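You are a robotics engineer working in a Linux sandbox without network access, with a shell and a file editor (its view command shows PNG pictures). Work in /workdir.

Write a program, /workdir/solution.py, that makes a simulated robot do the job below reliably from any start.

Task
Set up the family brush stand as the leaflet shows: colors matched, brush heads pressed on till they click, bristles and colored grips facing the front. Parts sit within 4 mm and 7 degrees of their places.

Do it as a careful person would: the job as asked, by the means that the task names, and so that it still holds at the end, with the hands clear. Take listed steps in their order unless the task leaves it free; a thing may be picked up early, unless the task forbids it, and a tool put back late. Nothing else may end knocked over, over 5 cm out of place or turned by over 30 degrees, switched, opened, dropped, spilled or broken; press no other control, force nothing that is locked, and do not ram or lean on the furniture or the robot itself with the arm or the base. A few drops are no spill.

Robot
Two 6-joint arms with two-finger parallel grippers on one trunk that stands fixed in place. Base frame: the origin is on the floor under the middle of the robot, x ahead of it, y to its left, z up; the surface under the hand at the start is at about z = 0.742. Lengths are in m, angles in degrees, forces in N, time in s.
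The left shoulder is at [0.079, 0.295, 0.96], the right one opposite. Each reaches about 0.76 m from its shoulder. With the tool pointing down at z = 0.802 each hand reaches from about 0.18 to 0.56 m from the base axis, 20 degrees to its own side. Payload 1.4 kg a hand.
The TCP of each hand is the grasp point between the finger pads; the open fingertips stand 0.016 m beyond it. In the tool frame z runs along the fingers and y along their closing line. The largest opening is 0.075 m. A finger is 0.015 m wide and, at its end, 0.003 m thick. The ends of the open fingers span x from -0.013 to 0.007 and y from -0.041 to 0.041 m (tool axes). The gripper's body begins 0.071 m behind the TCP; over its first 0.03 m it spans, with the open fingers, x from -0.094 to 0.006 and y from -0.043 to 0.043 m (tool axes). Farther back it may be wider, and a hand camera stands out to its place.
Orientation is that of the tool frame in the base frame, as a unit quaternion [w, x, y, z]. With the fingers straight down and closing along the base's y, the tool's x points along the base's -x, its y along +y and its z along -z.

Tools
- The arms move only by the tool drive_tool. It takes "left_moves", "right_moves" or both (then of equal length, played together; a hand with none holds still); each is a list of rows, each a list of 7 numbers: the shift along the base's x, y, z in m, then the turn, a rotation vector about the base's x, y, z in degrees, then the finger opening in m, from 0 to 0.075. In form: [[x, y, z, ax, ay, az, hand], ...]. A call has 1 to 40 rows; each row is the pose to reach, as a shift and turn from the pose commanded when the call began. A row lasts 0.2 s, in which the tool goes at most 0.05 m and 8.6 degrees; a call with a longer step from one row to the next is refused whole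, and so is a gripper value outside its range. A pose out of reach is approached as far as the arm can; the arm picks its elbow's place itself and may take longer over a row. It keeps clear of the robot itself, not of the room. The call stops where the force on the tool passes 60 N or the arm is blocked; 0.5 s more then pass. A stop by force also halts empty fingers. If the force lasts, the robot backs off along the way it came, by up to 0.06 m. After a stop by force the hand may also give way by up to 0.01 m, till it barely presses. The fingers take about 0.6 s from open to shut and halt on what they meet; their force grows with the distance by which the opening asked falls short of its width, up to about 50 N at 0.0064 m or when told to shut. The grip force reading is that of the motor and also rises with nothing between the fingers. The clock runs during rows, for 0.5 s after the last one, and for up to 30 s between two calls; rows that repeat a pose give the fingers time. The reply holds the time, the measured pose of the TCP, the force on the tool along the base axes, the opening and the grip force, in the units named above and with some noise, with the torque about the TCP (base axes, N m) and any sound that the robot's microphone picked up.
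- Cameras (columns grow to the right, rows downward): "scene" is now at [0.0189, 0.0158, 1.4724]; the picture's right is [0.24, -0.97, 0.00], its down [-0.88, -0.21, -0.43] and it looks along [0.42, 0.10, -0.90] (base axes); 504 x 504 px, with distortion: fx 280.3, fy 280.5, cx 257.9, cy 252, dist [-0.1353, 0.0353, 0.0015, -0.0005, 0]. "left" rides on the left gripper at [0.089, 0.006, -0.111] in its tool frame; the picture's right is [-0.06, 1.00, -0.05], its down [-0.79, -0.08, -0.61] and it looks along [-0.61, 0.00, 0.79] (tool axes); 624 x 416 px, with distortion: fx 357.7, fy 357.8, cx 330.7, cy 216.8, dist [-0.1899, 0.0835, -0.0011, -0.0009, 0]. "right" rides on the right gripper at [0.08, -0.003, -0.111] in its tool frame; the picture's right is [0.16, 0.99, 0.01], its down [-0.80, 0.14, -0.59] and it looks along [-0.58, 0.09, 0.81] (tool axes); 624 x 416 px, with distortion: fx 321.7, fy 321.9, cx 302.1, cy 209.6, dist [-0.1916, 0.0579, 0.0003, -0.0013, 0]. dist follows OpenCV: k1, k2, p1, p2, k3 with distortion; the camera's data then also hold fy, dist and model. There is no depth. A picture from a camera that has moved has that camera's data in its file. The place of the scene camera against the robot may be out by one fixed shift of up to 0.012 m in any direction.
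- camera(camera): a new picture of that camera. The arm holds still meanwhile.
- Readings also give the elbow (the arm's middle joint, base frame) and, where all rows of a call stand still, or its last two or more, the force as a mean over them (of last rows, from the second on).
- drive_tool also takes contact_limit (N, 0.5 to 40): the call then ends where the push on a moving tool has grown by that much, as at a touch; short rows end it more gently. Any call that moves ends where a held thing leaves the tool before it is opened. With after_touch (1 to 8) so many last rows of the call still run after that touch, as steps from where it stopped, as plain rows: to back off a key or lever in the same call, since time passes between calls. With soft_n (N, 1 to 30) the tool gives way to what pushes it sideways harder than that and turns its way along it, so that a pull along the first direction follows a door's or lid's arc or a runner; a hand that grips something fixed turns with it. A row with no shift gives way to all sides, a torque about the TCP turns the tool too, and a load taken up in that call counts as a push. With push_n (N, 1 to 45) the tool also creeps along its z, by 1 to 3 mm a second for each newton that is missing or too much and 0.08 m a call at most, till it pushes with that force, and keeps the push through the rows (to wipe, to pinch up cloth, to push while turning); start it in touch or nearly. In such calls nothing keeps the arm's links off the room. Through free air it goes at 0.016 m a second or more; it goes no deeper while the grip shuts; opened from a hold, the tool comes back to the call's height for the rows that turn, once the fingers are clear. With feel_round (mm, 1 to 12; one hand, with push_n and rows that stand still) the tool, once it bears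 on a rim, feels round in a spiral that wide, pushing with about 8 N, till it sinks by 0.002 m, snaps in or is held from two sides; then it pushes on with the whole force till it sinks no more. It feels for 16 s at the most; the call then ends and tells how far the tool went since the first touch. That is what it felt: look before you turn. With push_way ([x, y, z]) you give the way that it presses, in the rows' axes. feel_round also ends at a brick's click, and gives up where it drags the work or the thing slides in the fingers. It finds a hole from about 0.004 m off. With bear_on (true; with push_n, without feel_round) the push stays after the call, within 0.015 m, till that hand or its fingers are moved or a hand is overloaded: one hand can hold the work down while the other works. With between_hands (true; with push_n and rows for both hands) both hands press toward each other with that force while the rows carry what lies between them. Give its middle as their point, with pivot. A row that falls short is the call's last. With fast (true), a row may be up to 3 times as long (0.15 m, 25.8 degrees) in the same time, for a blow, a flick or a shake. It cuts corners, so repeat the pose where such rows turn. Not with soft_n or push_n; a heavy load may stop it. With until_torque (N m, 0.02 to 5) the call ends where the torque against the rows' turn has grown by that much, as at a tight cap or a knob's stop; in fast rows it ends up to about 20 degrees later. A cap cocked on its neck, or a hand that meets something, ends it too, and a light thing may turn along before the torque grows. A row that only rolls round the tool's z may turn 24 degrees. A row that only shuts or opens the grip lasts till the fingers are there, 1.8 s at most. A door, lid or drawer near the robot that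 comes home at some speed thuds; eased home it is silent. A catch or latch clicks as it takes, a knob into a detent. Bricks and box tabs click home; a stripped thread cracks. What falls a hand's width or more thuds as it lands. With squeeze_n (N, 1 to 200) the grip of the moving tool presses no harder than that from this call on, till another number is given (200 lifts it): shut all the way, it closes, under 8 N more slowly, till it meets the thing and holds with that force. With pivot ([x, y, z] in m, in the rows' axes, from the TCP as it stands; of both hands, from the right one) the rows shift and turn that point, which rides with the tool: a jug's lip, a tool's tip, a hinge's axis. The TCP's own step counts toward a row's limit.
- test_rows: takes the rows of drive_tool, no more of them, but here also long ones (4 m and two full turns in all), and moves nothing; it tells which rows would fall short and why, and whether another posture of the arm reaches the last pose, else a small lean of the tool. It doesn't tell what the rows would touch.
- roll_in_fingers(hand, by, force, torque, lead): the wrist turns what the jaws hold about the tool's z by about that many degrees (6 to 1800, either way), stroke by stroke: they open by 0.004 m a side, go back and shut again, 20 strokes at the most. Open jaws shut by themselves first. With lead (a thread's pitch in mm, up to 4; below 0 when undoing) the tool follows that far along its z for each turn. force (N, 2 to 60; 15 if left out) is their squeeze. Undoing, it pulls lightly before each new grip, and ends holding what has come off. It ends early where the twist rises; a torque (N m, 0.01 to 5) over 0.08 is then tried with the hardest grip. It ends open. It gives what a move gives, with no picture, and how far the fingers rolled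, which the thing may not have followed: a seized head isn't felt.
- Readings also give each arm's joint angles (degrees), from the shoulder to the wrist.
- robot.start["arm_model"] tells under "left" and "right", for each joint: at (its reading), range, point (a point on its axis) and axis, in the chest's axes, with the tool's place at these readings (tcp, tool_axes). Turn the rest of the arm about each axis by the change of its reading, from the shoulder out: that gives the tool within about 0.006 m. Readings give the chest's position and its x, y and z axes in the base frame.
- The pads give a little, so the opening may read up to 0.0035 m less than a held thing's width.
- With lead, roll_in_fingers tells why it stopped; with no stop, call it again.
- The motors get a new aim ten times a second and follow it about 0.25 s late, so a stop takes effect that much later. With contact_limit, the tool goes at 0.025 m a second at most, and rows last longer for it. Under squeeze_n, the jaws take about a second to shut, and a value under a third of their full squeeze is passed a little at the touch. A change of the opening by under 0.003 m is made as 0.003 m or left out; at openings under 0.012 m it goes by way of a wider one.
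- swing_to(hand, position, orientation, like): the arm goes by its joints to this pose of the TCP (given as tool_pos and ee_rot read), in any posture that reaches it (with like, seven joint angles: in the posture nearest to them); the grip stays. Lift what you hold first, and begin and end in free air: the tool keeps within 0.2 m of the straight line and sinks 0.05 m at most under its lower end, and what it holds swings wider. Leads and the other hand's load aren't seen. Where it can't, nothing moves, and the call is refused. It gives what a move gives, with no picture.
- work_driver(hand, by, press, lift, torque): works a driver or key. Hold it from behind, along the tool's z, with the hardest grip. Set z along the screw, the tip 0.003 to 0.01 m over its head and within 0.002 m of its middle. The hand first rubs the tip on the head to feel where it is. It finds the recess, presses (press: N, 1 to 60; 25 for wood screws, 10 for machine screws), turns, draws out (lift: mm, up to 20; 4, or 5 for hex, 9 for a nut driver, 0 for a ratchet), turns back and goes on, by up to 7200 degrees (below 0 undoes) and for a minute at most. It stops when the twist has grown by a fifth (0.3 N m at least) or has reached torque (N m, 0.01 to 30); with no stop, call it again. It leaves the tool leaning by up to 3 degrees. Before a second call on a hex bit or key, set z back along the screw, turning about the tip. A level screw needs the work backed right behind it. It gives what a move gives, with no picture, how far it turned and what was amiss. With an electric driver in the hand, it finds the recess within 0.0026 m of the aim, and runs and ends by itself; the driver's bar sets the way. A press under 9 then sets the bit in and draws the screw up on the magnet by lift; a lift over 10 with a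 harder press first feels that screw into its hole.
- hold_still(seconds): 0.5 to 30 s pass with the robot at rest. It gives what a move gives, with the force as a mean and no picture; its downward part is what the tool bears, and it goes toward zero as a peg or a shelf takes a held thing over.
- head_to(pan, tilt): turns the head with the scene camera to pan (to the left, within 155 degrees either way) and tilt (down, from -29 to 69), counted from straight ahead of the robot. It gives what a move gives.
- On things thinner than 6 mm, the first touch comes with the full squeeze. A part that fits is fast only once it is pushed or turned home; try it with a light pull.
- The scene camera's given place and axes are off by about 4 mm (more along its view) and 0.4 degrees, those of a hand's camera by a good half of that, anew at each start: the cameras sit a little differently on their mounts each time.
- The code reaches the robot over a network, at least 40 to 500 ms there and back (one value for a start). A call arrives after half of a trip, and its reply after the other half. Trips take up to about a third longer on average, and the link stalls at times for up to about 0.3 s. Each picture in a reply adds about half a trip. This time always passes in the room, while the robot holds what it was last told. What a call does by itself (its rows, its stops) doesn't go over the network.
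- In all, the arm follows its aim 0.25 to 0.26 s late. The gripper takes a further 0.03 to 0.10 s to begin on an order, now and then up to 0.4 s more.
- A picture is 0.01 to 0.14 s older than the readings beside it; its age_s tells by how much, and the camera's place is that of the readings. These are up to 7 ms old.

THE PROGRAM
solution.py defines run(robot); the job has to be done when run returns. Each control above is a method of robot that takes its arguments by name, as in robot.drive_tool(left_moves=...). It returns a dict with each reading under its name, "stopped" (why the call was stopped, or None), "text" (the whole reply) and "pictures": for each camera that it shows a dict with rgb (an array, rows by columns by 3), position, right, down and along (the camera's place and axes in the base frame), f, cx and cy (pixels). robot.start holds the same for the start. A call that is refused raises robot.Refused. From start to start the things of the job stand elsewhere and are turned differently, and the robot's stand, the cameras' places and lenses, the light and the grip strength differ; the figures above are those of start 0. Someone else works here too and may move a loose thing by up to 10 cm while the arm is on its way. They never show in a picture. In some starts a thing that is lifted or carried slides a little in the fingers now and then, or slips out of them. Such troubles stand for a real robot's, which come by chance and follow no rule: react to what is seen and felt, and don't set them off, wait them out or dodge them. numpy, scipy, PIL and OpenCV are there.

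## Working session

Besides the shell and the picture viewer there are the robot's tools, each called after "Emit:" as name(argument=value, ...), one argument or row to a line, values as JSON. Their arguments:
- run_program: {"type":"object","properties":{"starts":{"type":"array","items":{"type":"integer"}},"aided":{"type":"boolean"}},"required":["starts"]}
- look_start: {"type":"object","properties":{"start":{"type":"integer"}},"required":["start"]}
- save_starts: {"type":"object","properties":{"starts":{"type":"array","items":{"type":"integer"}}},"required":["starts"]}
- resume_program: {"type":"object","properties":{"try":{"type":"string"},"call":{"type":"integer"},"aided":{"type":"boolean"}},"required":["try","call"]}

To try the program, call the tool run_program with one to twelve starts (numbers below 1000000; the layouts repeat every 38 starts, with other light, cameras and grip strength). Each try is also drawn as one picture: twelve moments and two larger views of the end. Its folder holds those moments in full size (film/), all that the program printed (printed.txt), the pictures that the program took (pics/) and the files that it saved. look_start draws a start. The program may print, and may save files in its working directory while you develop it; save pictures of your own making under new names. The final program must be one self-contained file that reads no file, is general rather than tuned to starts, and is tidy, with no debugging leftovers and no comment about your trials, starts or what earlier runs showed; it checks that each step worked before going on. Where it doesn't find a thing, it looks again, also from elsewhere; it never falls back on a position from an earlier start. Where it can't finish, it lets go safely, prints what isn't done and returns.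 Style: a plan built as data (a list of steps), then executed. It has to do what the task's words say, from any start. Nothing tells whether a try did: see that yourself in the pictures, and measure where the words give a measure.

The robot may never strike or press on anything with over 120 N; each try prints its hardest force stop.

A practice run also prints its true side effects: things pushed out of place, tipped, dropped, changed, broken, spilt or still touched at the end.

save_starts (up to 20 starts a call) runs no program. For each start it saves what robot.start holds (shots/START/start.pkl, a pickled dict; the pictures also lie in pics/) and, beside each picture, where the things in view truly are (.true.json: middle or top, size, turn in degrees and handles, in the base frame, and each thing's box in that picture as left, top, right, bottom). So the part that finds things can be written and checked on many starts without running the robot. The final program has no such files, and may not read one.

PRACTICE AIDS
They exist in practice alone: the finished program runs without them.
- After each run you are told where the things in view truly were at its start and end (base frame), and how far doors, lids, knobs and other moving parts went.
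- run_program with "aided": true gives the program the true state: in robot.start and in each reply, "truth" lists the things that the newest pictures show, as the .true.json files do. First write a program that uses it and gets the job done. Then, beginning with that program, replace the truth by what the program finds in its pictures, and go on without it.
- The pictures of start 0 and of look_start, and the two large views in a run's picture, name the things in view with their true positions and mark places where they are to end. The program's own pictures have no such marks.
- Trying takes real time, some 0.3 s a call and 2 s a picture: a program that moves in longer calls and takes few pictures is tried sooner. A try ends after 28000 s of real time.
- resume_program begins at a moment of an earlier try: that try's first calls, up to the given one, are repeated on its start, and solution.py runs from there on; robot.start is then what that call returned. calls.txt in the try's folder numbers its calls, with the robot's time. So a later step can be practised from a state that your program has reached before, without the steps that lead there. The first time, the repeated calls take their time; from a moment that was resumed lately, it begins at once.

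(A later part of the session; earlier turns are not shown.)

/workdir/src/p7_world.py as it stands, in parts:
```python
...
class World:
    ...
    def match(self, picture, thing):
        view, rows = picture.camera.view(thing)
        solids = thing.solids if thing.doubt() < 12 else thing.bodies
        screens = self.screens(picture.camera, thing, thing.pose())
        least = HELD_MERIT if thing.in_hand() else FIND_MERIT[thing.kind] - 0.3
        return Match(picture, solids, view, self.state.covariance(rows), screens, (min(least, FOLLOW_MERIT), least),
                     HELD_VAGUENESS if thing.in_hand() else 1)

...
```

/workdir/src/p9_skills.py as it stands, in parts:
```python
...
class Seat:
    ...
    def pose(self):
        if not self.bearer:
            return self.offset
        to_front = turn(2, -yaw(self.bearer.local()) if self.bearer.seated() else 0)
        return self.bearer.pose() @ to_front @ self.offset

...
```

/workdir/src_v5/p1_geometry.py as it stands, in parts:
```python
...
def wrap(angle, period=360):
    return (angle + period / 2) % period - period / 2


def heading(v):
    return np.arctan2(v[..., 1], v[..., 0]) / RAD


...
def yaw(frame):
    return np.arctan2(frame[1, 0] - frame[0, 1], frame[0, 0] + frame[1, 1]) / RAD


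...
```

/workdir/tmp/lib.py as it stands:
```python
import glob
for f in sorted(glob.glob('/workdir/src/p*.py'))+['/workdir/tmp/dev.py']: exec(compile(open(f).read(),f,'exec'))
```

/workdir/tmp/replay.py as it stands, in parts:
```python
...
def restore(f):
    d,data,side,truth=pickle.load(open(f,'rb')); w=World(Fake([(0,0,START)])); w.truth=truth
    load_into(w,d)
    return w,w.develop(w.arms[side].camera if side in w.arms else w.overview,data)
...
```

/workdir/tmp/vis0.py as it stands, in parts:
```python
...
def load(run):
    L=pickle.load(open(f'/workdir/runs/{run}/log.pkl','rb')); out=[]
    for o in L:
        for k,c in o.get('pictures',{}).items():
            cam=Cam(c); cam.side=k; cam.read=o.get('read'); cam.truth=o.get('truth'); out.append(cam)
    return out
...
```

View /workdir/tmp/a.png

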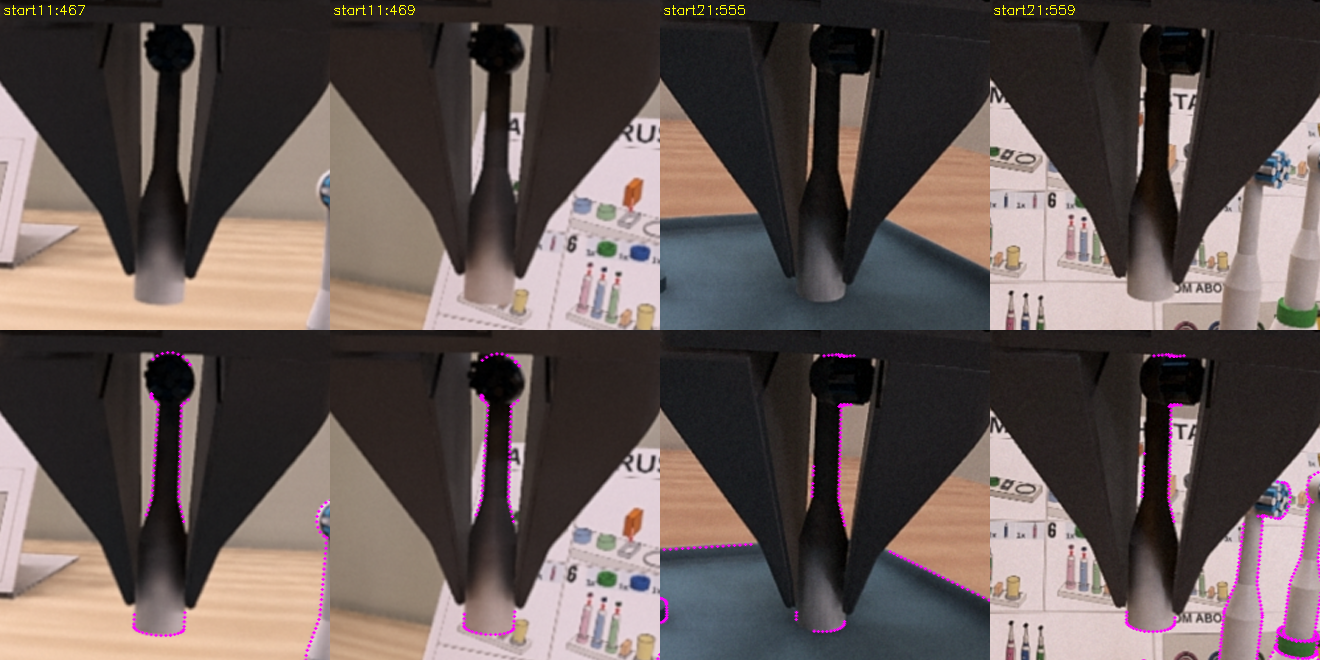

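```bash
cd /workdir/tmp && cat hg.py; cat ../src/p8_planning.py
```

```text
# head grasps: azimuth of bristles against the hand's plane, true turn during approach / closing, tilt, estimate error
from replay import *
import re,os
for d in sorted(sum([glob.glob('/workdir/runs/'+a) for a in sys.argv[1:]],[])):
    lines=open(d+'/out.txt').read().splitlines()
    for i,l in enumerate(lines):
        m=re.match(r' grasp (\d+) head (\w+) pitch (\d+) z (\d+)',l)
        if not m: continue
        ns=[]; gap=None
        for k in lines[i+1:i+14]:
            if k.startswith('   gap'): gap=k.split()[1]; break
            mm=re.match(r'    (\d+) [lr] ',k)
            if mm: ns.append(int(mm.group(1)))
        if not gap or not os.path.exists(f'{d}/s{ns[0]:03d}.pkl'): continue
        out=[]
        for n in ns:
            D,data,side,truth=pickle.load(open(f'{d}/s{n:03d}.pkl','rb')); tool=D['arms'][side][0]['read']
            c=[t for t in truth if t['name']=='brush head' and 'size' in t]
            if n==ns[0]: D2=pickle.load(open(f'{d}/s{ns[-1]:03d}.pkl','rb'))[0]; P=D2['arms'][side][0]['read'][:2,3]
            t=min(c,key=lambda t:norm(np.array(t["centre"][:2])*1000-P),default={"yaw":np.nan,"tilt":np.nan}); out.append((t['yaw'],t['tilt']))
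        w,p=restore(f'{d}/s{ns[-1]:03d}.pkl'); w.study(p); h=w.arms[side].held; az=heading(w.arms[side].pose()[:3,1])
        print(d[14:].replace('start',''),m.group(1),'p',m.group(3),'z',m.group(4),f'a0 {wrap(out[0][0]-az):.0f} appr {wrap(out[-2][0]-out[0][0]):.0f} close {wrap(out[-1][0]-out[-2][0]):.0f} tilt {out[-1][1]} gap {gap} err {wrap(yaw(h.pose())-out[-1][0]):.0f}')


# ---------------------------------------------------------------- planning

class Hold:
    """How a kind of thing is held, how deep it sits in its place and how much play it has there.

    heights maps those of the fingertips over the thing's foot to a cost. widths maps the hand's
    azimuth against the thing to the thing's width; a round thing has one width for all azimuths.
    """

    def __init__(self, heights, widths, squeeze, depth, play, bite=0, leans=(0,), room=8):
        self.heights, self.squeeze, self.bite, self.leans = heights, squeeze, bite, leans
        self.depth, self.play, self.room = depth, play, room
        self.widths = widths if isinstance(widths, dict) else dict.fromkeys(np.arange(0, 360, 7.5), widths)


HOLDS = {'floss': Hold({24: 0, 33: 2}, {0: 44, 90: 18, 180: 44, 270: 18}, squeeze=15, depth=12, play=0.8),
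         'saucer': Hold({7.3: 0}, 56, squeeze=12, depth=5, play=0.5),
         'cup': Hold({56: 0}, 55, squeeze=10, depth=12, play=2, bite=3),
         'handle': Hold({55: 0, 72: 0, 88: 0}, 28, squeeze=30, depth=18, play=0.5, bite=6),
         'ring': Hold({0.8: 0, 4.8: 10}, 18, squeeze=10, depth=30, play=0.4, leans=(0, 5, 10, 15)),
         'head': Hold({6: 0, 14: 3}, 14, squeeze=25, depth=22, play=0.2, room=13)}
HOOK = Hold({4.2: 0}, 0, squeeze=10, depth=0, play=0, room=0)
PITCHES = np.arange(0, 91, 5)
TRAVEL_ROOM, LIFT, HOVER = 28, 32, 14


def hand_balls(arm):
    """Rows of x, y, z, radius and finger side for balls that cover the hand, with its fingers shut."""
    balls = []
    for z in (15, 8, 0, -11.6, -22, -32, -42, -55, -69):
        back, thick = (np.interp(-z, -FINGER[:, 0], FINGER[:, k]) for k in (1, 2))
        radius = thick / 2
        for x in np.linspace(FINGER_FRONT - 0.6 * radius, back + 0.6 * radius, 3 if z > 5 else 5):
            balls += [(x, side * radius, min(z, 14), radius, side) for side in (1, -1)]
    balls += [(x, y, -86, 18, 0) for x in (-81, -56, -31, -6) for y in (-30, 0, 30)]
    balls += [(-44, 0, z, 33, 0) for z in (-115, -140, -166, -195)]
    lens = carry(arm.camera.local(), [0, 0, -5])
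    return np.array(balls + [(*lens, 20, 0)] + [(x, lens[1], -125, 13, 0) for x in (5, 30, 55)])


def thing_balls(thing, frame):
    """Balls that cover a thing at that pose."""
    if thing.height > 3 * thing.radius:
        points, radius = np.outer(np.linspace(thing.radius / 2, thing.height - thing.radius, 12), UP), thing.radius
    else:
        points, radius = on_round(*grid(np.arange(0, 360, 30), [thing.radius], [0, thing.height])), 0
    return np.c_[carry(frame, points), np.tile([radius, 0], (len(points), 1))]


def trunk_distance(points):
    """How far the points are from the robot's trunk and from its shoulders."""
    x, y, z = points[..., 0], np.abs(points[..., 1]), points[..., 2]
    trunk = np.maximum(np.maximum(x - 173, y - 440), z - 870)
    return np.minimum(trunk, np.maximum(np.hypot(x - 60, y - 300) - 75, z - 1030))


def clearance(world, tools, balls, gaps, ignore=None, over=None):
    """The least distance between the hand and anything else, for each of the tool's poses.

    With over, only what stands higher than that counts, and the rims of the trays.
    """
    local = balls[:, :3] + np.multiply.outer(np.multiply.outer(gaps, balls[:, 4]), [0, 0.5, 0])
    points = carry(tools, local)
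    room = points[..., 2] - (0 if over else world.table() + world.unknown_height(points))
    room = np.minimum(room, trunk_distance(points))
    for thing in world.located():
        if thing is not ignore and not thing.in_hand():
            frame = thing.pose()
            near = norm(points - thing.middle()) < np.hypot(1.42 * thing.radius, thing.height / 2) + 70
            inside = carry(inverse(frame), points[near])
            for solid in thing.bodies:
                rim = over and solid.colour == 'teal'
                if rim or not (over and upright(frame) and carry(frame @ solid.at, solid.high)[2] < over):
                    room[near] = np.minimum(room[near], solid.distance(inside, TRAY_RIM if rim else 0))
    return (room - balls[:, 3]).min(-1)


def viewpoint(world, arm, target, distance, azimuth, pitch):
    """The free pose of the tool that comes nearest to that view of the target, and how far it falls short."""
    farther, aside, steeper, roll = grid([0, -40, 20, 45, 80, 130, 200], np.arange(-180, 180, 12),
                                         np.arange(0, 71, 10) - pitch, [0, 50, -50, 100, -100])
    sight = arm.camera.local() @ turn(0, 12.4)
    axes = aim(azimuth + aside, pitch + steeper) @ pose(axes=sight[:3, :3])
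    tools = pose(target) @ axes @ turn(2, roll) @ shift(z=-distance - farther) @ inverse(sight)
    shortfall = (farther / 50) ** 2 + (aside / 30) ** 2 + (steeper / 20) ** 2 + np.abs(roll) / 30
    reached = np.nonzero(joint_margin(arm.solve(tools)) > 3)[0]
    for batch in np.array_split(reached[shortfall[reached].argsort()], 8):
        free = batch[clearance(world, tools[batch], hand_balls(arm), 75) > 22] if len(batch) else ()
        if len(free):
            return shortfall[free[0]], tools[free[0]]
    return np.inf, None


def route(world, arm, goal):
    """Joint angles to pass through on the way to goal, so that the hand keeps away from everything."""
    balls = np.vstack([hand_balls(arm)] + ([thing_balls(arm.held, arm.held.local())] if arm.held else []))
    ends = links(arm.side, [arm.q, goal])[-1]
    end_rooms = clearance(world, ends, balls, arm.gap)

    def cost(a, b):
        length = norm(np.subtract(b, a) * [9, 9, 6, 4, 3, 2])
        tools = links(arm.side, np.linspace(a, b, int(length / 18) + 3))[-1]
        from_ends = norm(tools[:, None, :3, 3] - ends[:, :3, 3])
        wanted = np.minimum((end_rooms - 2 + 0.2 * from_ends).min(1), TRAVEL_ROOM)
        return length + 40 + 20 * max((wanted - clearance(world, tools, balls, arm.gap)).max(), 0) ** 2, length

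    direct, length = cost(arm.q, goal)
    if direct < length + 100:
        return [goal]
    vias = []
    for tool in (ends[0], ends[1], links(arm.side, (arm.q + goal) / 2)[-1]):
        outward = unit((tool[:3, 3] - shoulder(arm.side)) * [1, 1, 0])
        for up, back, lean in zip(*grid([20, 70, 130, 200], [0, 70, 160], [0, 25])):
            q = arm.solve(nudge(tool, np.r_[up * UP - back * outward, lean * np.cross(outward, UP)]))
            if joint_margin(q) > 1:
                vias.append(q)
    leaving, arriving = ([cost(end, via)[0] for via in vias] for end in (arm.q, goal))
    choices = [(direct, [goal])] + [(a + b, [via, goal]) for a, b, via in zip(leaving, arriving, vias)]
    if min(total for total, _ in choices) > length + 500:
        heights = links(arm.side, vias)[-1][:, 2, 3] if vias else 0
        firsts, seconds = (np.argsort(costs - 3 * heights)[:7] for costs in (leaving, arriving))
        choices += [(leaving[i] + cost(vias[i], vias[j])[0] + arriving[j], [vias[i], vias[j], goal])
                    for i in firsts for j in seconds]
    total, path = min(choices, key=lambda choice: choice[0])
    if total > length + 7000:
        raise Trouble('there is no free way for the hand')
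    return path


class Grasps:
    """All the ways for an arm to hold a thing at a given pose, with a cost for each.

    The arrays run over azimuth (against the thing), pitch and height. With reverse, the hand
    comes from the thing's foot.
    """

    def __init__(self, world, arm, thing, frame, lift, reverse=False, hold=None):
        hold = hold or HOLDS[thing.kind]
        self.arm, self.thing, self.azimuths = arm, thing, np.array(list(hold.widths))
        azimuth, pitch, height = np.meshgrid(self.azimuths, PITCHES, list(hold.heights), indexing='ij')
        self.widths = np.array(list(hold.widths.values()))[:, None, None] + 0 * pitch
        self.openings = np.minimum(self.widths + 2 * hold.room, 75)
        self.grasps = (turn(2, azimuth) @ shift(hold.bite * np.sin(pitch * RAD), 0, height + 8 * reverse)
                       @ turn(0, 180 * reverse) @ aim(0, pitch)
                       @ shift(-np.interp(pitch, [0, 45], [1.4, 6.4]), 0, -FINGER[0, 0]))
        self.backs = np.minimum((thing.radius + 22) / np.sin(np.maximum(pitch, 1) * RAD),
                                (thing.height - height + max(hold.depth, 22)) / np.cos(pitch * RAD))
        tools = frame @ self.grasps
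        stations = np.array([tools, tools @ shift(z=-self.backs / 2), tools @ shift(z=-self.backs), shift(z=lift) @ tools])
        angles = arm.solve(stations)
        self.costs = np.full(pitch.shape, np.inf)
        chosen = (joint_margin(angles).min(0) > 1.5) & (np.abs(tools[..., 2, 1]) < 0.3) & (tools[..., 2, 2] < 0.05)
        if chosen.any():
            self.costs[chosen] = (self.tightness(world, frame, stations[:, chosen], chosen)
                                  + self.awkwardness(angles[:, chosen]) + self.blindness(world, frame, tools[chosen]))
        self.costs += list(hold.heights.values()) + ((pitch - 20) / 50) ** 2
        if thing.kind == 'head':    # a finger tilts a head if it meets the bristles, and turns it if it meets them aslant
            self.costs += np.interp(np.abs(wrap(azimuth + 90, 180)), [12, 22, 40, 52], [0, 4, 4, 1.2])
        for failure in thing.failures:
            self.costs += 6 * (norm(norm(tools[..., :3, :3] - failure[:3, :3])) < 0.45)

    def tightness(self, world, frame, stations, chosen):
        """The cost of coming near other things."""
        thing, balls, gaps = self.thing, hand_balls(self.arm), self.openings[chosen]
        tips, body = (balls[:, 2] > -5) & (balls[:, 4] != 0), balls[balls[:, 4] == 0]
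        floor = frame[2, 3] if upright(frame) else world.table() + world.support(frame[:3, 3])
        rooms = [clearance(world, station, balls[~tips], gaps, thing) for station in stations]
        rooms += [clearance(world, stations[0], balls[tips], gaps - less, thing, floor + 5.5) + less / 8
                  for less in np.outer([0, 0.5, 1], gaps - self.widths[chosen])]
        rooms += [(solid.distance(carry(self.grasps[chosen], body[:, :3])) - body[:, 3]).min(1) + 3
                  for solid in thing.bodies]
        room = np.min(rooms, 0)
        return np.where(room > 0.5, 60 / np.clip(room, 0.5, 16) ** 1.5, np.inf)

    @staticmethod
    def awkwardness(angles):
        """The cost of joints near their ends, of a stretched arm and of a bent wrist."""
        stretch, bend = np.maximum(65 - angles[..., 2].min(0), 0), (angles[0, :, 4] - 90) / 55
        return 6 / joint_margin(angles).min(0) + (stretch / 15) ** 2 + bend ** 2 + bend ** 4 + (angles[0, :, 5] / 90) ** 2

    def blindness(self, world, frame, tools):
        """The cost of holding the thing so that the camera does not see it, or what is under it."""
        camera = self.arm.camera
        below = carry(inverse(tools @ camera.local()) @ frame, [-HOLDS[self.thing.kind].depth * UP])[:, 0]
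        sight = np.linspace([*camera.local()[:3, 3], 0, 0], [0, 0, FINGER[0, 0], 0, 0], 10)[2:-2]
        hidden = 1 - clearance(world, tools, sight, 0, self.thing, frame[2, 3] + 20) / 10
        return 5 * np.clip((-below[:, 1] / below[:, 2] - camera.scope) / 0.2, 0, 1) + 6 * np.clip(hidden, 0, 1)

    def best(self, costs):
        return self.pick(np.unravel_index(costs.argmin(), costs.shape))

    def pick(self, index):
        return Grasp(self.arm, self.grasps[index], self.widths[index], self.backs[index], self.openings[index])


class Grasp:
    """The tool's pose in the thing's frame, the thing's width, and the length and opening of the approach."""

    def __init__(self, arm, tool, width, back, opening):
        self.arm, self.tool, self.width, self.back, self.opening = arm, tool, width, back, opening


class Transfers:
    """The best ways to carry a thing between two poses, one for each turn that it may be left with."""

    def __init__(self, thing, here, there):
        self.here, self.turns = here, here.azimuths
        self.costs, self.picks = np.full(len(self.turns), np.inf), {}
        for k in np.nonzero(here.widths[:, 0, 0] == here.widths[0, 0, 0])[0]:
            for lean in HOLDS[thing.kind].leans:
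                skip = lean // PITCHES[1]
                costs = here.costs[:, :len(PITCHES) - skip] + np.roll(there.costs, -k, 0)[:, skip:] + 0.9 * lean
                if costs.min() < self.costs[k]:
                    self.costs[k], self.picks[k] = costs.min(), (np.unravel_index(costs.argmin(), costs.shape), lean)

    def pick(self, k):
        """The grasp, and the thing's pose against its goal at the end."""
        index, lean = self.picks[k]
        azimuth = self.turns[index[0]]
        return self.here.pick(index), turn(2, azimuth + self.turns[k]) @ turn(1, -lean) @ turn(2, -azimuth)


def turning_cost(thing, angles):
    left = np.abs(wrap(angles, SYMMETRY[thing.kind])) if thing.kind in SYMMETRY else 0 * angles
    return np.where(left > 1, np.inf if thing.kind == 'floss' else 3.5 + left / 25, 0)


def inland(world, points):
    """How far each point lies inside the area that the trays and the stand span, where the table is sure to be."""
    corners = [carry(thing.pose(), thing.bodies[-1].high * np.c_[(*grid([1, -1], [1, -1], [0]),)])[:, :2]
               for thing in world.located() if thing.kind in ('tray', 'stand')]
    hull = cv2.convexHull(np.vstack(corners).astype(np.float32))
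    return np.array([cv2.pointPolygonTest(hull, (x, y), True) for x, y, _ in points])


def free_spots(world, thing):
    """Level places with room for the thing; the roomiest come first."""
    others, spots = [other for other in world.located() if other is not thing], []
    places = np.c_[(*grid(np.arange(200, 650, 15), np.arange(-500, 500, 15), [world.table()]),)]
    for place in places[inland(world, places) > thing.radius + 10]:
        levels = world.support(place + on_round(np.arange(0, 360, 60), thing.radius + 20, 0))
        if not np.ptp(levels) and levels[0] < DECK:
            spot = place + levels[0] * UP
            room = min(solid.distance(carry(inverse(other.pose()), spot + 10 * UP)) for other in others
                       for solid in other.bodies[:-1 if other.kind == 'tray' else None])
            spots += [(room, spot)] * int(room > thing.radius + 20)
    apart = []
    for _, spot in sorted(spots, key=lambda item: -item[0]):
        if all(norm(spot - other) > 65 for other in apart):
            apart.append(spot)
    return apart


def standing_poses(world, thing):
    return [pose(place) @ turn(2, angle) for place in free_spots(world, thing)
            for angle in range(0, 180, 20 if thing.kind == 'floss' else 180)]


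def lying_poses(world, thing):
    """Free poses to lay a fallen thing down in, so that it can be taken from another side."""
    poses, balls = [], thing_balls(thing, np.eye(4))
    for place in [] if upright(thing.pose()) else free_spots(world, thing):
        for frame in pose(place) @ turn(2, np.arange(0, 360, 45)) @ lying(thing):
            points = carry(frame, balls[:, :3])
            if (not np.ptp(world.support(points)) and inland(world, points).min() > 15
                    and clearance(world, frame, balls, 0, thing, place[2] + 5.5) > 8):
                poses.append(frame)
    return poses[::len(poses) // 60 + 1]


class Stop:
    """A pose of a thing on its way. onward is the cost of the rest of the way, for each turn that it may have there."""

    def __init__(self, world, thing, frame, lift=LIFT):
        self.thing, self.frame, self.onward = thing, frame, np.inf
        self.grasps = {(arm, reverse): Grasps(world, arm, thing, frame, lift, reverse)
                       for arm in world.arms.values() for reverse in {False, not upright(frame)}}

    def ways(self, stops):
        """For each stop and way to hold the thing: the costs by its turn here and by what is added, and the transfers."""
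        for stop in stops:
            for key in self.grasps.keys() & stop.grasps.keys():
                if max(self.grasps[key].costs.min(), stop.grasps[key].costs.min(), np.min(stop.onward)) < np.inf:
                    transfers = Transfers(self.thing, self.grasps[key], stop.grasps[key])
                    turns = np.arange(len(transfers.turns))
                    yield transfers.costs + stop.onward.take(turns[:, None] + turns, mode='wrap'), transfers, stop


def plan_carry(world, thing, goal):
    """How to carry the thing toward goal: the grasp, the ending, and the spot to set it down at first, if any."""
    start, end = Stop(world, thing, thing.pose()), Stop(world, thing, goal, HOLDS[thing.kind].depth + HOVER)
    end.onward = turning_cost(thing, np.array(list(HOLDS[thing.kind].widths)))
    # A head has to stand somewhere first, to be turned the right way.
    stops = [end] if upright(start.frame) or thing.kind != 'head' else []
    options = list(start.ways(stops))
    for poses, following in ((standing_poses, [end]), (lying_poses, stops)):
        if min((costs[0].min() for costs, _, _ in options), default=np.inf) > (16 if poses is standing_poses else 45):
            added = [Stop(world, thing, frame) for frame in poses(world, thing)]
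            for stop in added:
                for costs, _, _ in stop.ways(following):
                    stop.onward = np.minimum(stop.onward, costs.min(1) + 5)
            stops += added
            options += start.ways(added)
    costs, transfers, stop = min(options, key=lambda option: option[0][0].min(), default=([[np.inf]], None, None))
    if np.min(costs[0]) == np.inf:
        raise Trouble(f'neither hand can bring the {thing.name} to its place')
    return *transfers.pick(costs[0].argmin()), None if stop is end else stop.frame


def plan_stroke(world, thing, angle):
    """The best grasp to turn a thing in its place toward angle, and how far it can turn it."""
    way, best = int(np.sign(angle)), (0, None, 0)
    for arm in world.arms.values():
        grasps = Grasps(world, arm, thing, thing.pose(), 3)
        costs, step = grasps.costs, grasps.azimuths[1]
        for count in range(1, int(abs(angle) / step) + 2):
            costs = np.maximum(costs, np.roll(grasps.costs, -way * count, 0))
            amount = min(count * step, abs(angle))
            worth = 1 / np.ceil(abs(angle) / amount) / (costs.min() + 4)
            if worth > best[0]:
                best = (worth, grasps.best(costs), way * amount)
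    if not best[1]:
        raise Trouble(f'neither hand can turn the {thing.name}')
    return best[1:]


def plan_draw(world, ring):
    """For a ring that is too hemmed in to be gripped: how to hook it, and the shift that frees it."""
    start, middle = ring.pose(), np.array([[0, 0, ring.height / 2, ring.radius, 0]])
    arm = min(world.arms.values(), key=lambda arm: norm(ring.place() - shoulder(arm.side)))
    options = [(min(Grasps(world, either, ring, start, LIFT).costs.min() for either in (arm, arm.other)), None, None)]
    if options[0][0] > 12:
        hooks = Grasps(world, arm, ring, start, LIFT, hold=HOOK)
        for way in on_round(*grid(np.arange(0, 360, 15), [14, 28], [0])):
            frames = shift(*np.linspace(0, way, 6).T) @ start
            rooms = clearance(world, frames, middle, 0, ring, start[2, 3] + 3)
            if rooms.min() > min(rooms[0] - 0.5, 3):
                costs = np.maximum(hooks.costs, Grasps(world, arm, ring, frames[-1], LIFT, hold=HOOK).costs)
                costs += ((PITCHES[:, None] - 40) / 4) ** 2
                grip = Grasps(world, arm, ring, frames[-1], LIFT).costs.min()
                options.append((5 + costs.min() / 3 + norm(way) / 30 + grip, hooks.best(costs), way))
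    return min(options, key=lambda option: option[0])[1:]
```

```bash
cd /workdir/tmp && cat > hg2.py <<'E'
# true azimuth of the head against the hand: before closing, after closing, at the end of the hold
from replay import *
import re,os
R=[]
for d in sorted(sum([glob.glob('/workdir/runs/'+a) for a in sys.argv[1:]],[])):
    if not os.path.exists(d+'/out.txt'): continue
    lines=open(d+'/out.txt').read().splitlines()
    for i,l in enumerate(lines):
        m=re.match(r' grasp (\d+) head (\w+) pitch (\d+) z (\d+)',l)
        if not m: continue
        ns=[]; errs=[]; gap=None; kind='twist'
        for k in lines[i+1:i+40]:
            if k.startswith('   gap'): gap=k.split()[1]; ig=len(ns)
            if k.startswith(' insert'): kind='ins'
            if k.startswith(('DONE','  inspect','TROUBLE',' grasp')) or 'snap' in k: break
            mm=re.match(r'    (\d+) [lr] .*?\[([^\]]*)\]',k)
            if mm: ns.append(int(mm.group(1))); errs.append(float(mm.group(2).split()[-1]))
        if not gap or ig<2: continue
        try: w,p=restore(f'{d}/s{ns[ig-1]:03d}.pkl')
        except Exception as e: continue
        a=w.arms[m.group(2)]; h=a.held
        if not h: continue
        az=wrap(yaw(h.pose())-heading(a.pose()[:3,1]))
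        e=errs[ig-2:len(errs)-(kind=='twist')]
        R.append((round(wrap(az-e[0])),[round(wrap(az-x)) for x in (e[1],e[-1])],gap,kind,m.group(3),m.group(4),d[14:].replace('start',''),m.group(1)))
for r in sorted(R): print(*r)
E
python3 hg2.py '03[0-8]*' 2>&1 | awk '{printf "%s | ", $0; if (NR%3==0) print ""}'
```

```text
-180 [-180, -180] 13.2 ins 45 21 033_14 631 | -180 [-180, -180] 13.3 ins 45 21 038_11 494 | -180 [-180, -180] 13.3 ins 50 21 033_32 549 | 
-180 [-180, -179] 13.1 ins 50 29 038_19 561 | -180 [-180, -179] 13.3 ins 50 21 036_2 492 | -179 [-179, -179] 13.3 ins 40 21 031_37 724 | 
-178 [-178, -178] 13.3 ins 45 21 038_22 428 | -178 [-178, -178] 13.3 twist 40 21 031_37 570 | -175 [-175, -174] 13.2 ins 35 21 038_16 452 | 
-175 [-174, -174] 13.3 ins 45 21 038_23 425 | -174 [-174, -174] 13.3 ins 40 21 036_0 542 | -174 [-174, -173] 13.2 twist 20 21 036_10 443 | 
-173 [-175, -174] 13.3 ins 45 21 038_19 518 | -173 [-174, -173] 13.2 ins 35 21 038_16 407 | -173 [-173, -173] 13.2 ins 35 21 036_9 455 | 
-173 [-173, -173] 13.2 ins 45 21 036_9 404 | -173 [-173, -173] 13.3 ins 35 21 038_23 463 | -173 [-172, -173] 13.2 ins 30 21 036_9 502 | 
-173 [-172, -171] 13.2 ins 45 21 038_17 640 | -172 [-172, -172] 13.0 ins 35 21 038_23 500 | -172 [-172, -172] 13.1 ins 50 21 036_8 432 | 
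-172 [-172, -172] 13.2 ins 35 21 038_17 705 | -172 [-172, -171] 13.1 ins 45 21 036_2 536 | -171 [-169, -169] 13.1 ins 45 21 036_8 477 | 
-165 [-166, -165] 12.9 twist 45 21 038_18 534 | -165 [-165, -164] 12.8 twist 25 21 033_37 631 | -155 [-156, -156] 13.0 ins 45 21 033_32 488 | 
-152 [-149, -10] 13.0 twist 105 4 033_14 501 | -151 [-154, -154] 12.9 twist 0 29 036_5 502 | -149 [-151, -152] 13.0 ins 30 21 033_26 459 | 
-143 [-147, -148] 13.2 ins 35 21 033_26 495 | -143 [-145, -145] 13.2 twist 20 21 031_1 661 | -142 [-145, -146] 13.3 ins 35 21 033_26 534 | 
-136 [-144, -144] 13.3 twist 30 21 038_15 522 | -135 [-134, -134] 14.0 ins 50 21 031_1 577 | -128 [-128, -129] 13.7 ins 40 21 038_18 560 | 
-127 [-127, -127] 13.7 ins 45 21 038_18 452 | -127 [-126, -126] 13.6 twist 25 21 033_37 697 | -127 [-126, -126] 13.9 twist 50 21 038_15 443 | 
-127 [-115, -113] 13.4 ins 35 21 038_21 543 | -125 [-125, -125] 13.7 ins 35 21 031_1 699 | -121 [-121, -121] 13.8 ins 40 21 036_2 452 | 
-121 [-119, -118] 13.7 ins 50 21 038_18 491 | -120 [-121, -121] 13.8 ins 40 21 036_8 387 | -120 [-118, -117] 12.9 ins 35 29 036_0 424 | 
-119 [-119, -119] 13.5 ins 30 21 036_3 553 | -118 [-116, -116] 13.3 ins 50 21 036_0 471 | -114 [-113, -113] 13.3 ins 50 21 038_19 479 | 
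-113 [-113, -113] 13.3 ins 40 21 031_6 409 | -113 [-113, -112] 13.4 ins 40 21 033_14 425 | -106 [-105, -106] 13.6 ins 45 21 031_6 457 | 
-98 [-95, -95] 13.7 ins 50 21 031_1 617 | -97 [-95, -96] 13.5 ins 30 21 036_3 410 | -97 [-95, -95] 13.7 ins 40 21 038_17 581 | 
-89 [-89, -88] 13.5 ins 40 21 036_3 487 | -84 [-84, -83] 13.3 ins 30 21 031_6 359 | -83 [-84, -84] 13.4 ins 35 21 033_14 594 | 
-83 [-84, -84] 13.5 ins 35 21 038_16 368 | -58 [-60, -62] 13.2 twist 5 21 033_14 457 | -1 [-1, -1] 13.3 ins 35 21 036_5 386 | 
6 [6, 7] 13.2 ins 35 21 036_5 530 | 6 [6, 7] 13.3 ins 45 21 036_5 458 | 8 [8, 8] 13.2 ins 45 21 038_20 650 | 
10 [11, 11] 13.2 ins 50 21 038_20 570 | 29 [36, -90] 13.2 twist 55 28 033_14 552 | 44 [44, 44] 13.5 twist 10 21 033_12 505 | 
52 [52, 57] 14.0 ins 50 21 033_12 580 | 53 [55, 55] 13.9 ins 45 21 036_10 620 | 53 [57, 57] 13.2 twist 10 29 038_20 618 | 
59 [60, 59] 13.3 twist 15 21 036_5 360 | 66 [68, 69] 13.0 twist 0 21 036_7 535 | 68 [69, 68] 13.4 ins 45 21 036_10 697 | 
83 [84, 84] 13.7 twist 45 21 038_20 475 | 84 [83, 83] 13.7 ins 40 21 036_7 696 | 89 [89, 88] 13.9 ins 50 21 031_4 696 | 
92 [91, 91] 13.4 twist 25 21 038_20 542 | 96 [95, 95] 13.9 ins 50 21 031_4 661 | 96 [96, 97] 13.6 ins 45 21 031_4 791 | 
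97 [97, 97] 13.4 ins 35 21 031_4 885 | 98 [97, 96] 13.4 twist 15 21 031_4 754 | 98 [97, 97] 13.3 twist 10 21 033_32 524 | 
98 [99, 98] 13.3 twist 25 29 031_4 625 | 104 [103, 103] 13.2 twist 30 29 036_10 664 | 105 [104, 107] 13.5 ins 45 21 033_12 538 | 
106 [106, 105] 13.4 ins 50 21 038_20 502 | 110 [108, 108] 13.4 ins 45 21 036_10 552 | 113 [110, 109] 13.2 ins 50 21 033_12 459 | 
113 [112, 112] 12.9 twist 5 21 036_2 427 | 119 [119, 118] 13.6 ins 50 21 031_13 714 | 119 [120, 121] 13.2 twist 25 21 036_10 517 | 
121 [121, 120] 13.3 twist 20 21 031_13 639 | 121 [121, 122] 13.7 ins 45 21 036_10 473 | 127 [127, 120] 13.4 twist 25 21 031_4 852 | 
128 [127, 128] 13.3 twist 25 29 031_13 564 | 128 [128, 127] 13.5 twist 15 21 033_12 429 | 128 [128, 127] 13.9 ins 40 21 036_7 561 | 
128 [128, 128] 13.7 twist 35 21 036_10 589 | 134 [134, 134] 13.6 twist 15 21 031_37 636 | 136 [137, 137] 14.0 ins 50 21 033_32 585 | 
137 [138, 139] 13.9 ins 40 21 033_37 758 | 142 [144, 144] 13.6 ins 50 21 031_37 600 | 144 [152, 155] 13.0 ins 45 21 031_37 669 | 
150 [149, 150] 13.1 ins 45 21 031_13 673 | 150 [151, 150] 13.1 ins 45 21 031_13 599 | 150 [151, 152] 13.4 twist 45 21 038_20 446 | 
152 [159, 159] 12.8 ins 50 21 033_37 662 | 164 [164, 163] 13.0 ins 45 21 033_37 723 | 166 [167, 167] 13.0 twist 20 21 036_7 615 | 
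172 [169, 169] 12.9 ins 35 21 038_11 399 | 172 [172, 172] 13.0 twist 0 29 036_5 431 | 172 [173, 172] 13.2 ins 45 21 036_7 646 | 
173 [171, 172] 13.1 ins 25 21 038_21 504 | 173 [173, 173] 13.1 ins 25 29 038_21 466 | 174 [169, 169] 13.1 ins 45 21 038_15 551 | 
174 [174, 173] 13.3 ins 45 21 038_22 511 | 175 [175, 175] 13.1 ins 45 21 038_15 403 | 178 [177, 178] 13.3 ins 45 21 038_22 469 | 
179 [176, 166] 13.3 ins 45 21 038_11 453 | 179 [179, 166] 13.3 twist 5 21 036_0 512 | 179 [179, 179] 13.3 ins 45 21 038_15 479 | 
180 [-179, -179] 13.2 ins 25 21 036_3 610 | 180 [180, 180] 13.2 twist 45 29 031_4 598 | 
```

```bash
cd /workdir/tmp && cat > g3.py <<'E'
import pickle,sys
for r,a,b in (('038_start11',461,486),('038_start11',501,523),('036_start0',519,532),('038_start21',551,575),('038_start15',411,432),('038_start22',436,458),('031_start37',677,700),('033_start37',670,690)):
    L=pickle.load(open(f'/workdir/runs/{r}/calls.pkl','rb'))
    print(r,' '.join(f"{L[n][0][0]}{L[n][2]['right_finger_gap']*1000:.1f}" for n in range(a,b) if 'right_finger_gap' in L[n][2]))
E
python3 g3.py; cat ../src/p6_arm.py
```

```text
038_start11 d39.8 d39.8 d39.8 d13.3 d13.3 d12.9 d12.9 d12.9 d12.9 d12.9 d12.9 d12.9 d12.9 d12.5 d12.5 d12.5
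038_start11 d39.8 d39.8 d13.3 d13.3 d13.3 d13.3 d13.3 d13.3 d13.3 d13.3 d13.3 d12.9 d12.9
036_start0 d41.4 d13.3 d13.3 d12.9 d12.9 d12.9 d12.9
038_start21 d40.0 d40.0 d40.0 d13.4 d13.4 d13.4 d13.4 d13.4 d13.4 d13.1 d13.1 d13.1 d13.1 d13.1
038_start15 d74.5 d74.5 d74.5 d74.5 d74.5 d74.5 d74.5 d74.5 d74.5 d74.5 d74.5 d74.5 d74.5 d74.5
038_start22 d41.4 d41.4 d41.4 d41.4 d41.4 d41.4 d13.3 d13.3 d13.3 d13.3 d13.3 d13.3 d12.9 d12.9 d12.9
031_start37 d13.0 d13.0 d13.0 d13.0 d13.0 d13.0 d13.0 d13.0 d13.0 d13.0 d13.0 d13.0 d13.0 d13.0 d13.0 d13.0 d13.0
033_start37 d39.7 d39.7 d12.8 d12.8 d12.8 d12.8 d12.8 d12.8 d12.8 d12.8 d12.5 d12.5 d12.5

# ---------------------------------------------------------------- the arms

STIFFNESS = np.array([80, 80, 80, 10, 10, 10]) * RAD
DRAG = np.array([0.33, 0.33, 0.32, 0.72, 0.7, 0.58])
LOAD_DRAG = np.array([0, 0.105, 0.125, 0.2, 0, 0])
PULSE_START = np.array([0.35, 0.9, 0.55, 0.45, 0.3, 0.25])
PULSE_GAIN = np.array([0.6, 0.75, 0.6, 0.5, 0.45, 0.42])
PULSE_SCATTER = np.array([0.08, 0.25, 0.2, 0.1, 0.1, 0.1])
SLACK = np.array([0.08, 0.1, 0.12, 0.2, 0.15, 0.15, 0.5, 0.5, 0.5])
SUBSETS = [np.array([k >> j & 1 for j in range(6)], bool) for k in range(1, 64)]


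def drag(torques):
    """How far friction holds each joint back under these loads."""
    return DRAG + LOAD_DRAG * np.abs(torques)


class Arm:
    """Moves one arm, with its joints' friction and its calibration taken into account."""

    def __init__(self, robot, state, side):
        self.robot, self.state, self.side = robot, state, side
        self.errors = state.add([1, 1.5, 1.5, 3, 1.5, 1.5] + [0, 0.06, 0.15, 0.4, 0.6, 0] + [0.03] * 6 + [0.3] * 6,
                                [0] * 12 + [-0.11, -0.055, -0.01, -0.02, -0.04, -0.04] + [0] * 6).reshape(4, 6)
        self.footing = state.add([9, 3, 6, 0.3, 0.6, 0], [0, 0, 0, 0, -0.9, 0])
        self.slack = state.add(SLACK)
        self.q, self.held, self.other, self.clicks, self.adrift = None, None, None, 0, False
        self.bias, self.pulses = np.array([0, -0.2, -0.2, 0, 0, 0]), np.array([PULSE_START, PULSE_START])
        self.listen(robot.start)
        self.command, self.opening = self.q.copy(), min(self.gap, 75)
        self.camera = Camera(state, side, robot.start['pictures'][side], self)

    def listen(self, reply):
        """Takes in the readings of a reply."""
        told = pose(np.array(reply[self.side + '_tool_pos']) * 1000, from_quaternion(reply[self.side + '_ee_rot']))
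        reckoned = links(self.side, np.delete(reply[self.side + '_joint angles'], 2))[-1]
        self.note(nudge(told, difference(reckoned, told) * [0, 0, 0, 0.5, 0.5, 0.5]))
        self.gap = reply[self.side + '_finger_gap'] * 1000
        self.reply = reply

    def note(self, read):
        q = joint_angles(self.side, read)
        if self.q is not None:
            self.state.fade(self.slack, SLACK, np.exp(-norm(q - self.q) / 30))
        self.read, self.q = read, q
        self.torques = gravity_torques(self.side, links(self.side, q))

    def causes(self, q, torques, lead=0.0):
        """What the joints' errors are proportional to: one, load, play and angle."""
        play, angles = np.tanh(2.2 * lead / drag(torques)), (q - [30, 20, 90, 50, 90, 0]) / 60
        return np.stack(np.broadcast_arrays(1, torques, play, angles), -2)

    def bend(self, causes):
        return (self.state.x[self.errors] * causes).sum(-2) + self.state.x[self.slack[:6]]

    def floor(self):
        """The shift and tilt of the whole arm."""
        twist = self.state.x[self.footing] + np.r_[self.state.x[self.slack[6:]], 0, 0, 0]
        return nudge(pose(shoulder(self.side)), twist) @ pose(-shoulder(self.side))

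    def present_causes(self):
        return self.causes(self.q, self.torques, self.command - self.bias - self.q)

    def pose(self):
        """Where the tool truly is."""
        return self.floor() @ links(self.side, self.q + self.bend(self.present_causes()))[-1]

    def twists(self, point):
        return joint_twists(self.side, links(self.side, self.q + self.bend(self.present_causes())),
                            carry(inverse(self.floor()), point))

    def rows(self):
        place, pick = self.pose()[:3, 3], self.state.pick
        twists = self.twists(place)
        return (pick(self.errors.ravel(), np.hstack([twists * cause for cause in self.present_causes()]))
                + pick(self.footing, lever(place - shoulder(self.side)))
                + pick(self.slack, np.c_[twists, np.eye(6)[:, :3]]))

    def solve(self, tool):
        """The joint readings at which the tool truly has this pose."""
        q = joint_angles(self.side, inverse(self.floor()) @ tool)
        return q - self.bend(self.causes(q, gravity_torques(self.side, links(self.side, q))))

    def send(self, commands, **options):
        """Plays a list of joint commands, one row each."""
        path = [self.command]
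        for q in commands:
            path += divide(self.side, path[-1], np.clip(q, LOWEST - [0, 0, 8, 0, 0, 0], HIGHEST), 42, 7.5)
        for first in range(1, len(path), 40):
            start, chunk = links(self.side, self.command)[-1], path[first:first + 40]
            rows = [[*map(float, difference(tool, start) * [1e-3, 1e-3, 1e-3, 1, 1, 1]), self.opening / 1000]
                    for tool in links(self.side, chunk)[-1]]
            self.listen(self.robot.drive_tool(**{self.side + '_moves': rows}, **options))
            self.command = chunk[-1]
            self.clicks += sum(line.startswith('heard') and ('snap' in line or 'click' in line)
                               for line in self.reply['text'].splitlines())
            stop = self.reply['stopped']
            if stop:
                self.other.command = self.other.q.copy()
            if stop or 'out of reach' in self.reply['text']:
                self.resume()
                raise Trouble(f'the {self.side} arm ' + (f'was {stop}' if stop else 'fell short'))

    def resume(self):
        """Sets the commanded pose to where the arm is. If that is refused, it is tried again in free air."""
        self.command, self.adrift = self.q.copy(), False
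        try:
            self.listen(self.robot.swing_to(hand=self.side, position=[float(x) for x in self.read[:3, 3] / 1000],
                                            orientation=to_quaternion(self.read),
                                            like=self.reply[self.side + '_joint angles']))
        except self.robot.Refused:
            self.adrift = True

    def follow(self, path, speed=100.0, push=np.zeros(6)):
        """Goes through the joint angles of path. Each command leads its joint by what friction holds it back."""
        steps = [self.q]
        for q in path:
            steps += divide(self.side, steps[-1], q, 0.2 * speed, 0.04 * speed)
        steps = np.array(steps)
        ahead = steps[np.minimum(np.arange(len(steps)) + 2, len(steps) - 1)] - steps[np.maximum(np.arange(len(steps)) - 6, 0)]
        leads = drag(gravity_torques(self.side, links(self.side, steps))) * np.clip(ahead / 0.25, -1, 1)
        commands = steps + self.bias + leads + np.outer(np.linspace(0, 1, len(steps)), push)
        self.send([*commands, commands[-1], commands[-1]])
        clear = np.abs(ahead[-1]) > 1
        if not push.any():
            self.bias += 0.15 * clear * np.clip(steps[-1] - self.q, -0.6, 0.6)

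    def line(self, tool):
        """Joint angles along the straight way to a pose."""
        start = self.pose()
        twist = difference(tool, start)
        count = int(max(norm(twist[:3]) / 15, norm(twist[3:]) / 4)) + 1
        path = [self.solve(nudge(start, twist * k / count)) for k in range(1, count + 1)]
        if joint_margin(np.array(path)).min() < -2:
            raise Trouble('out of reach')
        return path

    def glide(self, tool, speed=40.0, force=0.0):
        """Goes straight to a pose and presses down there with force (N)."""
        self.follow(self.line(tool), speed, self.pressing(force))

    def pressing(self, force):
        return -force * self.twists(self.pose()[:3, 3])[2] / RAD / 1000 / STIFFNESS

    def bear(self, tools, forces):
        """Goes through the poses, pressing down at each with its force (N)."""
        self.send([self.solve(tool) + self.bias + self.pressing(force) for tool, force in zip(tools, forces)])

    def rise(self, height):
        self.slide(shift(z=np.linspace(0, height, 5)[1:]) @ self.pose())

    def back_off(self, distance):
        self.slide(self.pose() @ shift(z=-np.linspace(0, distance, 8)[1:]))

    def slide(self, tools):
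        """Goes through the poses as closely as the joints allow."""
        self.follow(np.clip(self.solve(tools), LOWEST, HIGHEST), 40)

    def relax(self):
        self.send([self.q + self.bias])

    def settle(self, goal, tolerances, point=np.eye(4), tries=10):
        """Brings a frame that rides on the tool to goal, with short pulses that break the joints' friction."""
        weights, self.pulses = 1 / np.asarray(tolerances, float), (self.pulses + PULSE_START) / 2
        for _ in range(tries):
            frame = self.pose() @ point
            error = difference(goal, frame) * weights
            if norm(error) < 1:
                return True
            self.pulse(self.best_step(self.twists(frame[:3, 3]) * weights[:, None], error))
        return norm(difference(goal, self.pose() @ point) * weights) < 1

    @staticmethod
    def best_step(twists, error):
        """The step of the joints that is likely to leave the least error. Coarse joints stay out if they can."""
        best, least = None, np.inf
        for chosen in SUBSETS:
            effects, step = (twists[:, chosen] ** 2).sum(0), np.zeros(6)
            step[chosen] = np.linalg.solve(twists[:, chosen].T @ twists[:, chosen] + np.diag(0.01 * effects),
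                                           twists[:, chosen].T @ error)
            cost = norm(twists @ step - error) ** 2 + effects @ (0.5 * PULSE_SCATTER ** 2 + 0.01 * step ** 2)[chosen]
            if cost < least:
                best, least = step, cost
        return best

    def pulse(self, step):
        way, before = np.sign(step), self.q
        side, small = (way > 0).astype(int), np.abs(step) < 0.6
        rest = before + step + self.bias
        lead = rest + way * drag(self.torques)
        peak = lead + way * self.pulses[side, range(6)] + step / PULSE_GAIN - step
        self.send([np.where(small, rest, lead)] * (1 if small.all() else 2) + [np.where(small, peak, lead), rest])
        shortfall = np.clip(way * (before + step - self.q), -0.4, 0.4)
        self.pulses[side, range(6)] += 0.5 * small * shortfall / PULSE_GAIN
        self.pulses = np.clip(self.pulses, PULSE_START - 0.5, PULSE_START + 0.8)

    def grip(self, opening, squeeze=None):
        self.opening = float(opening)
        self.send([self.command] * 2, **({'squeeze_n': squeeze} if squeeze else {}))
```

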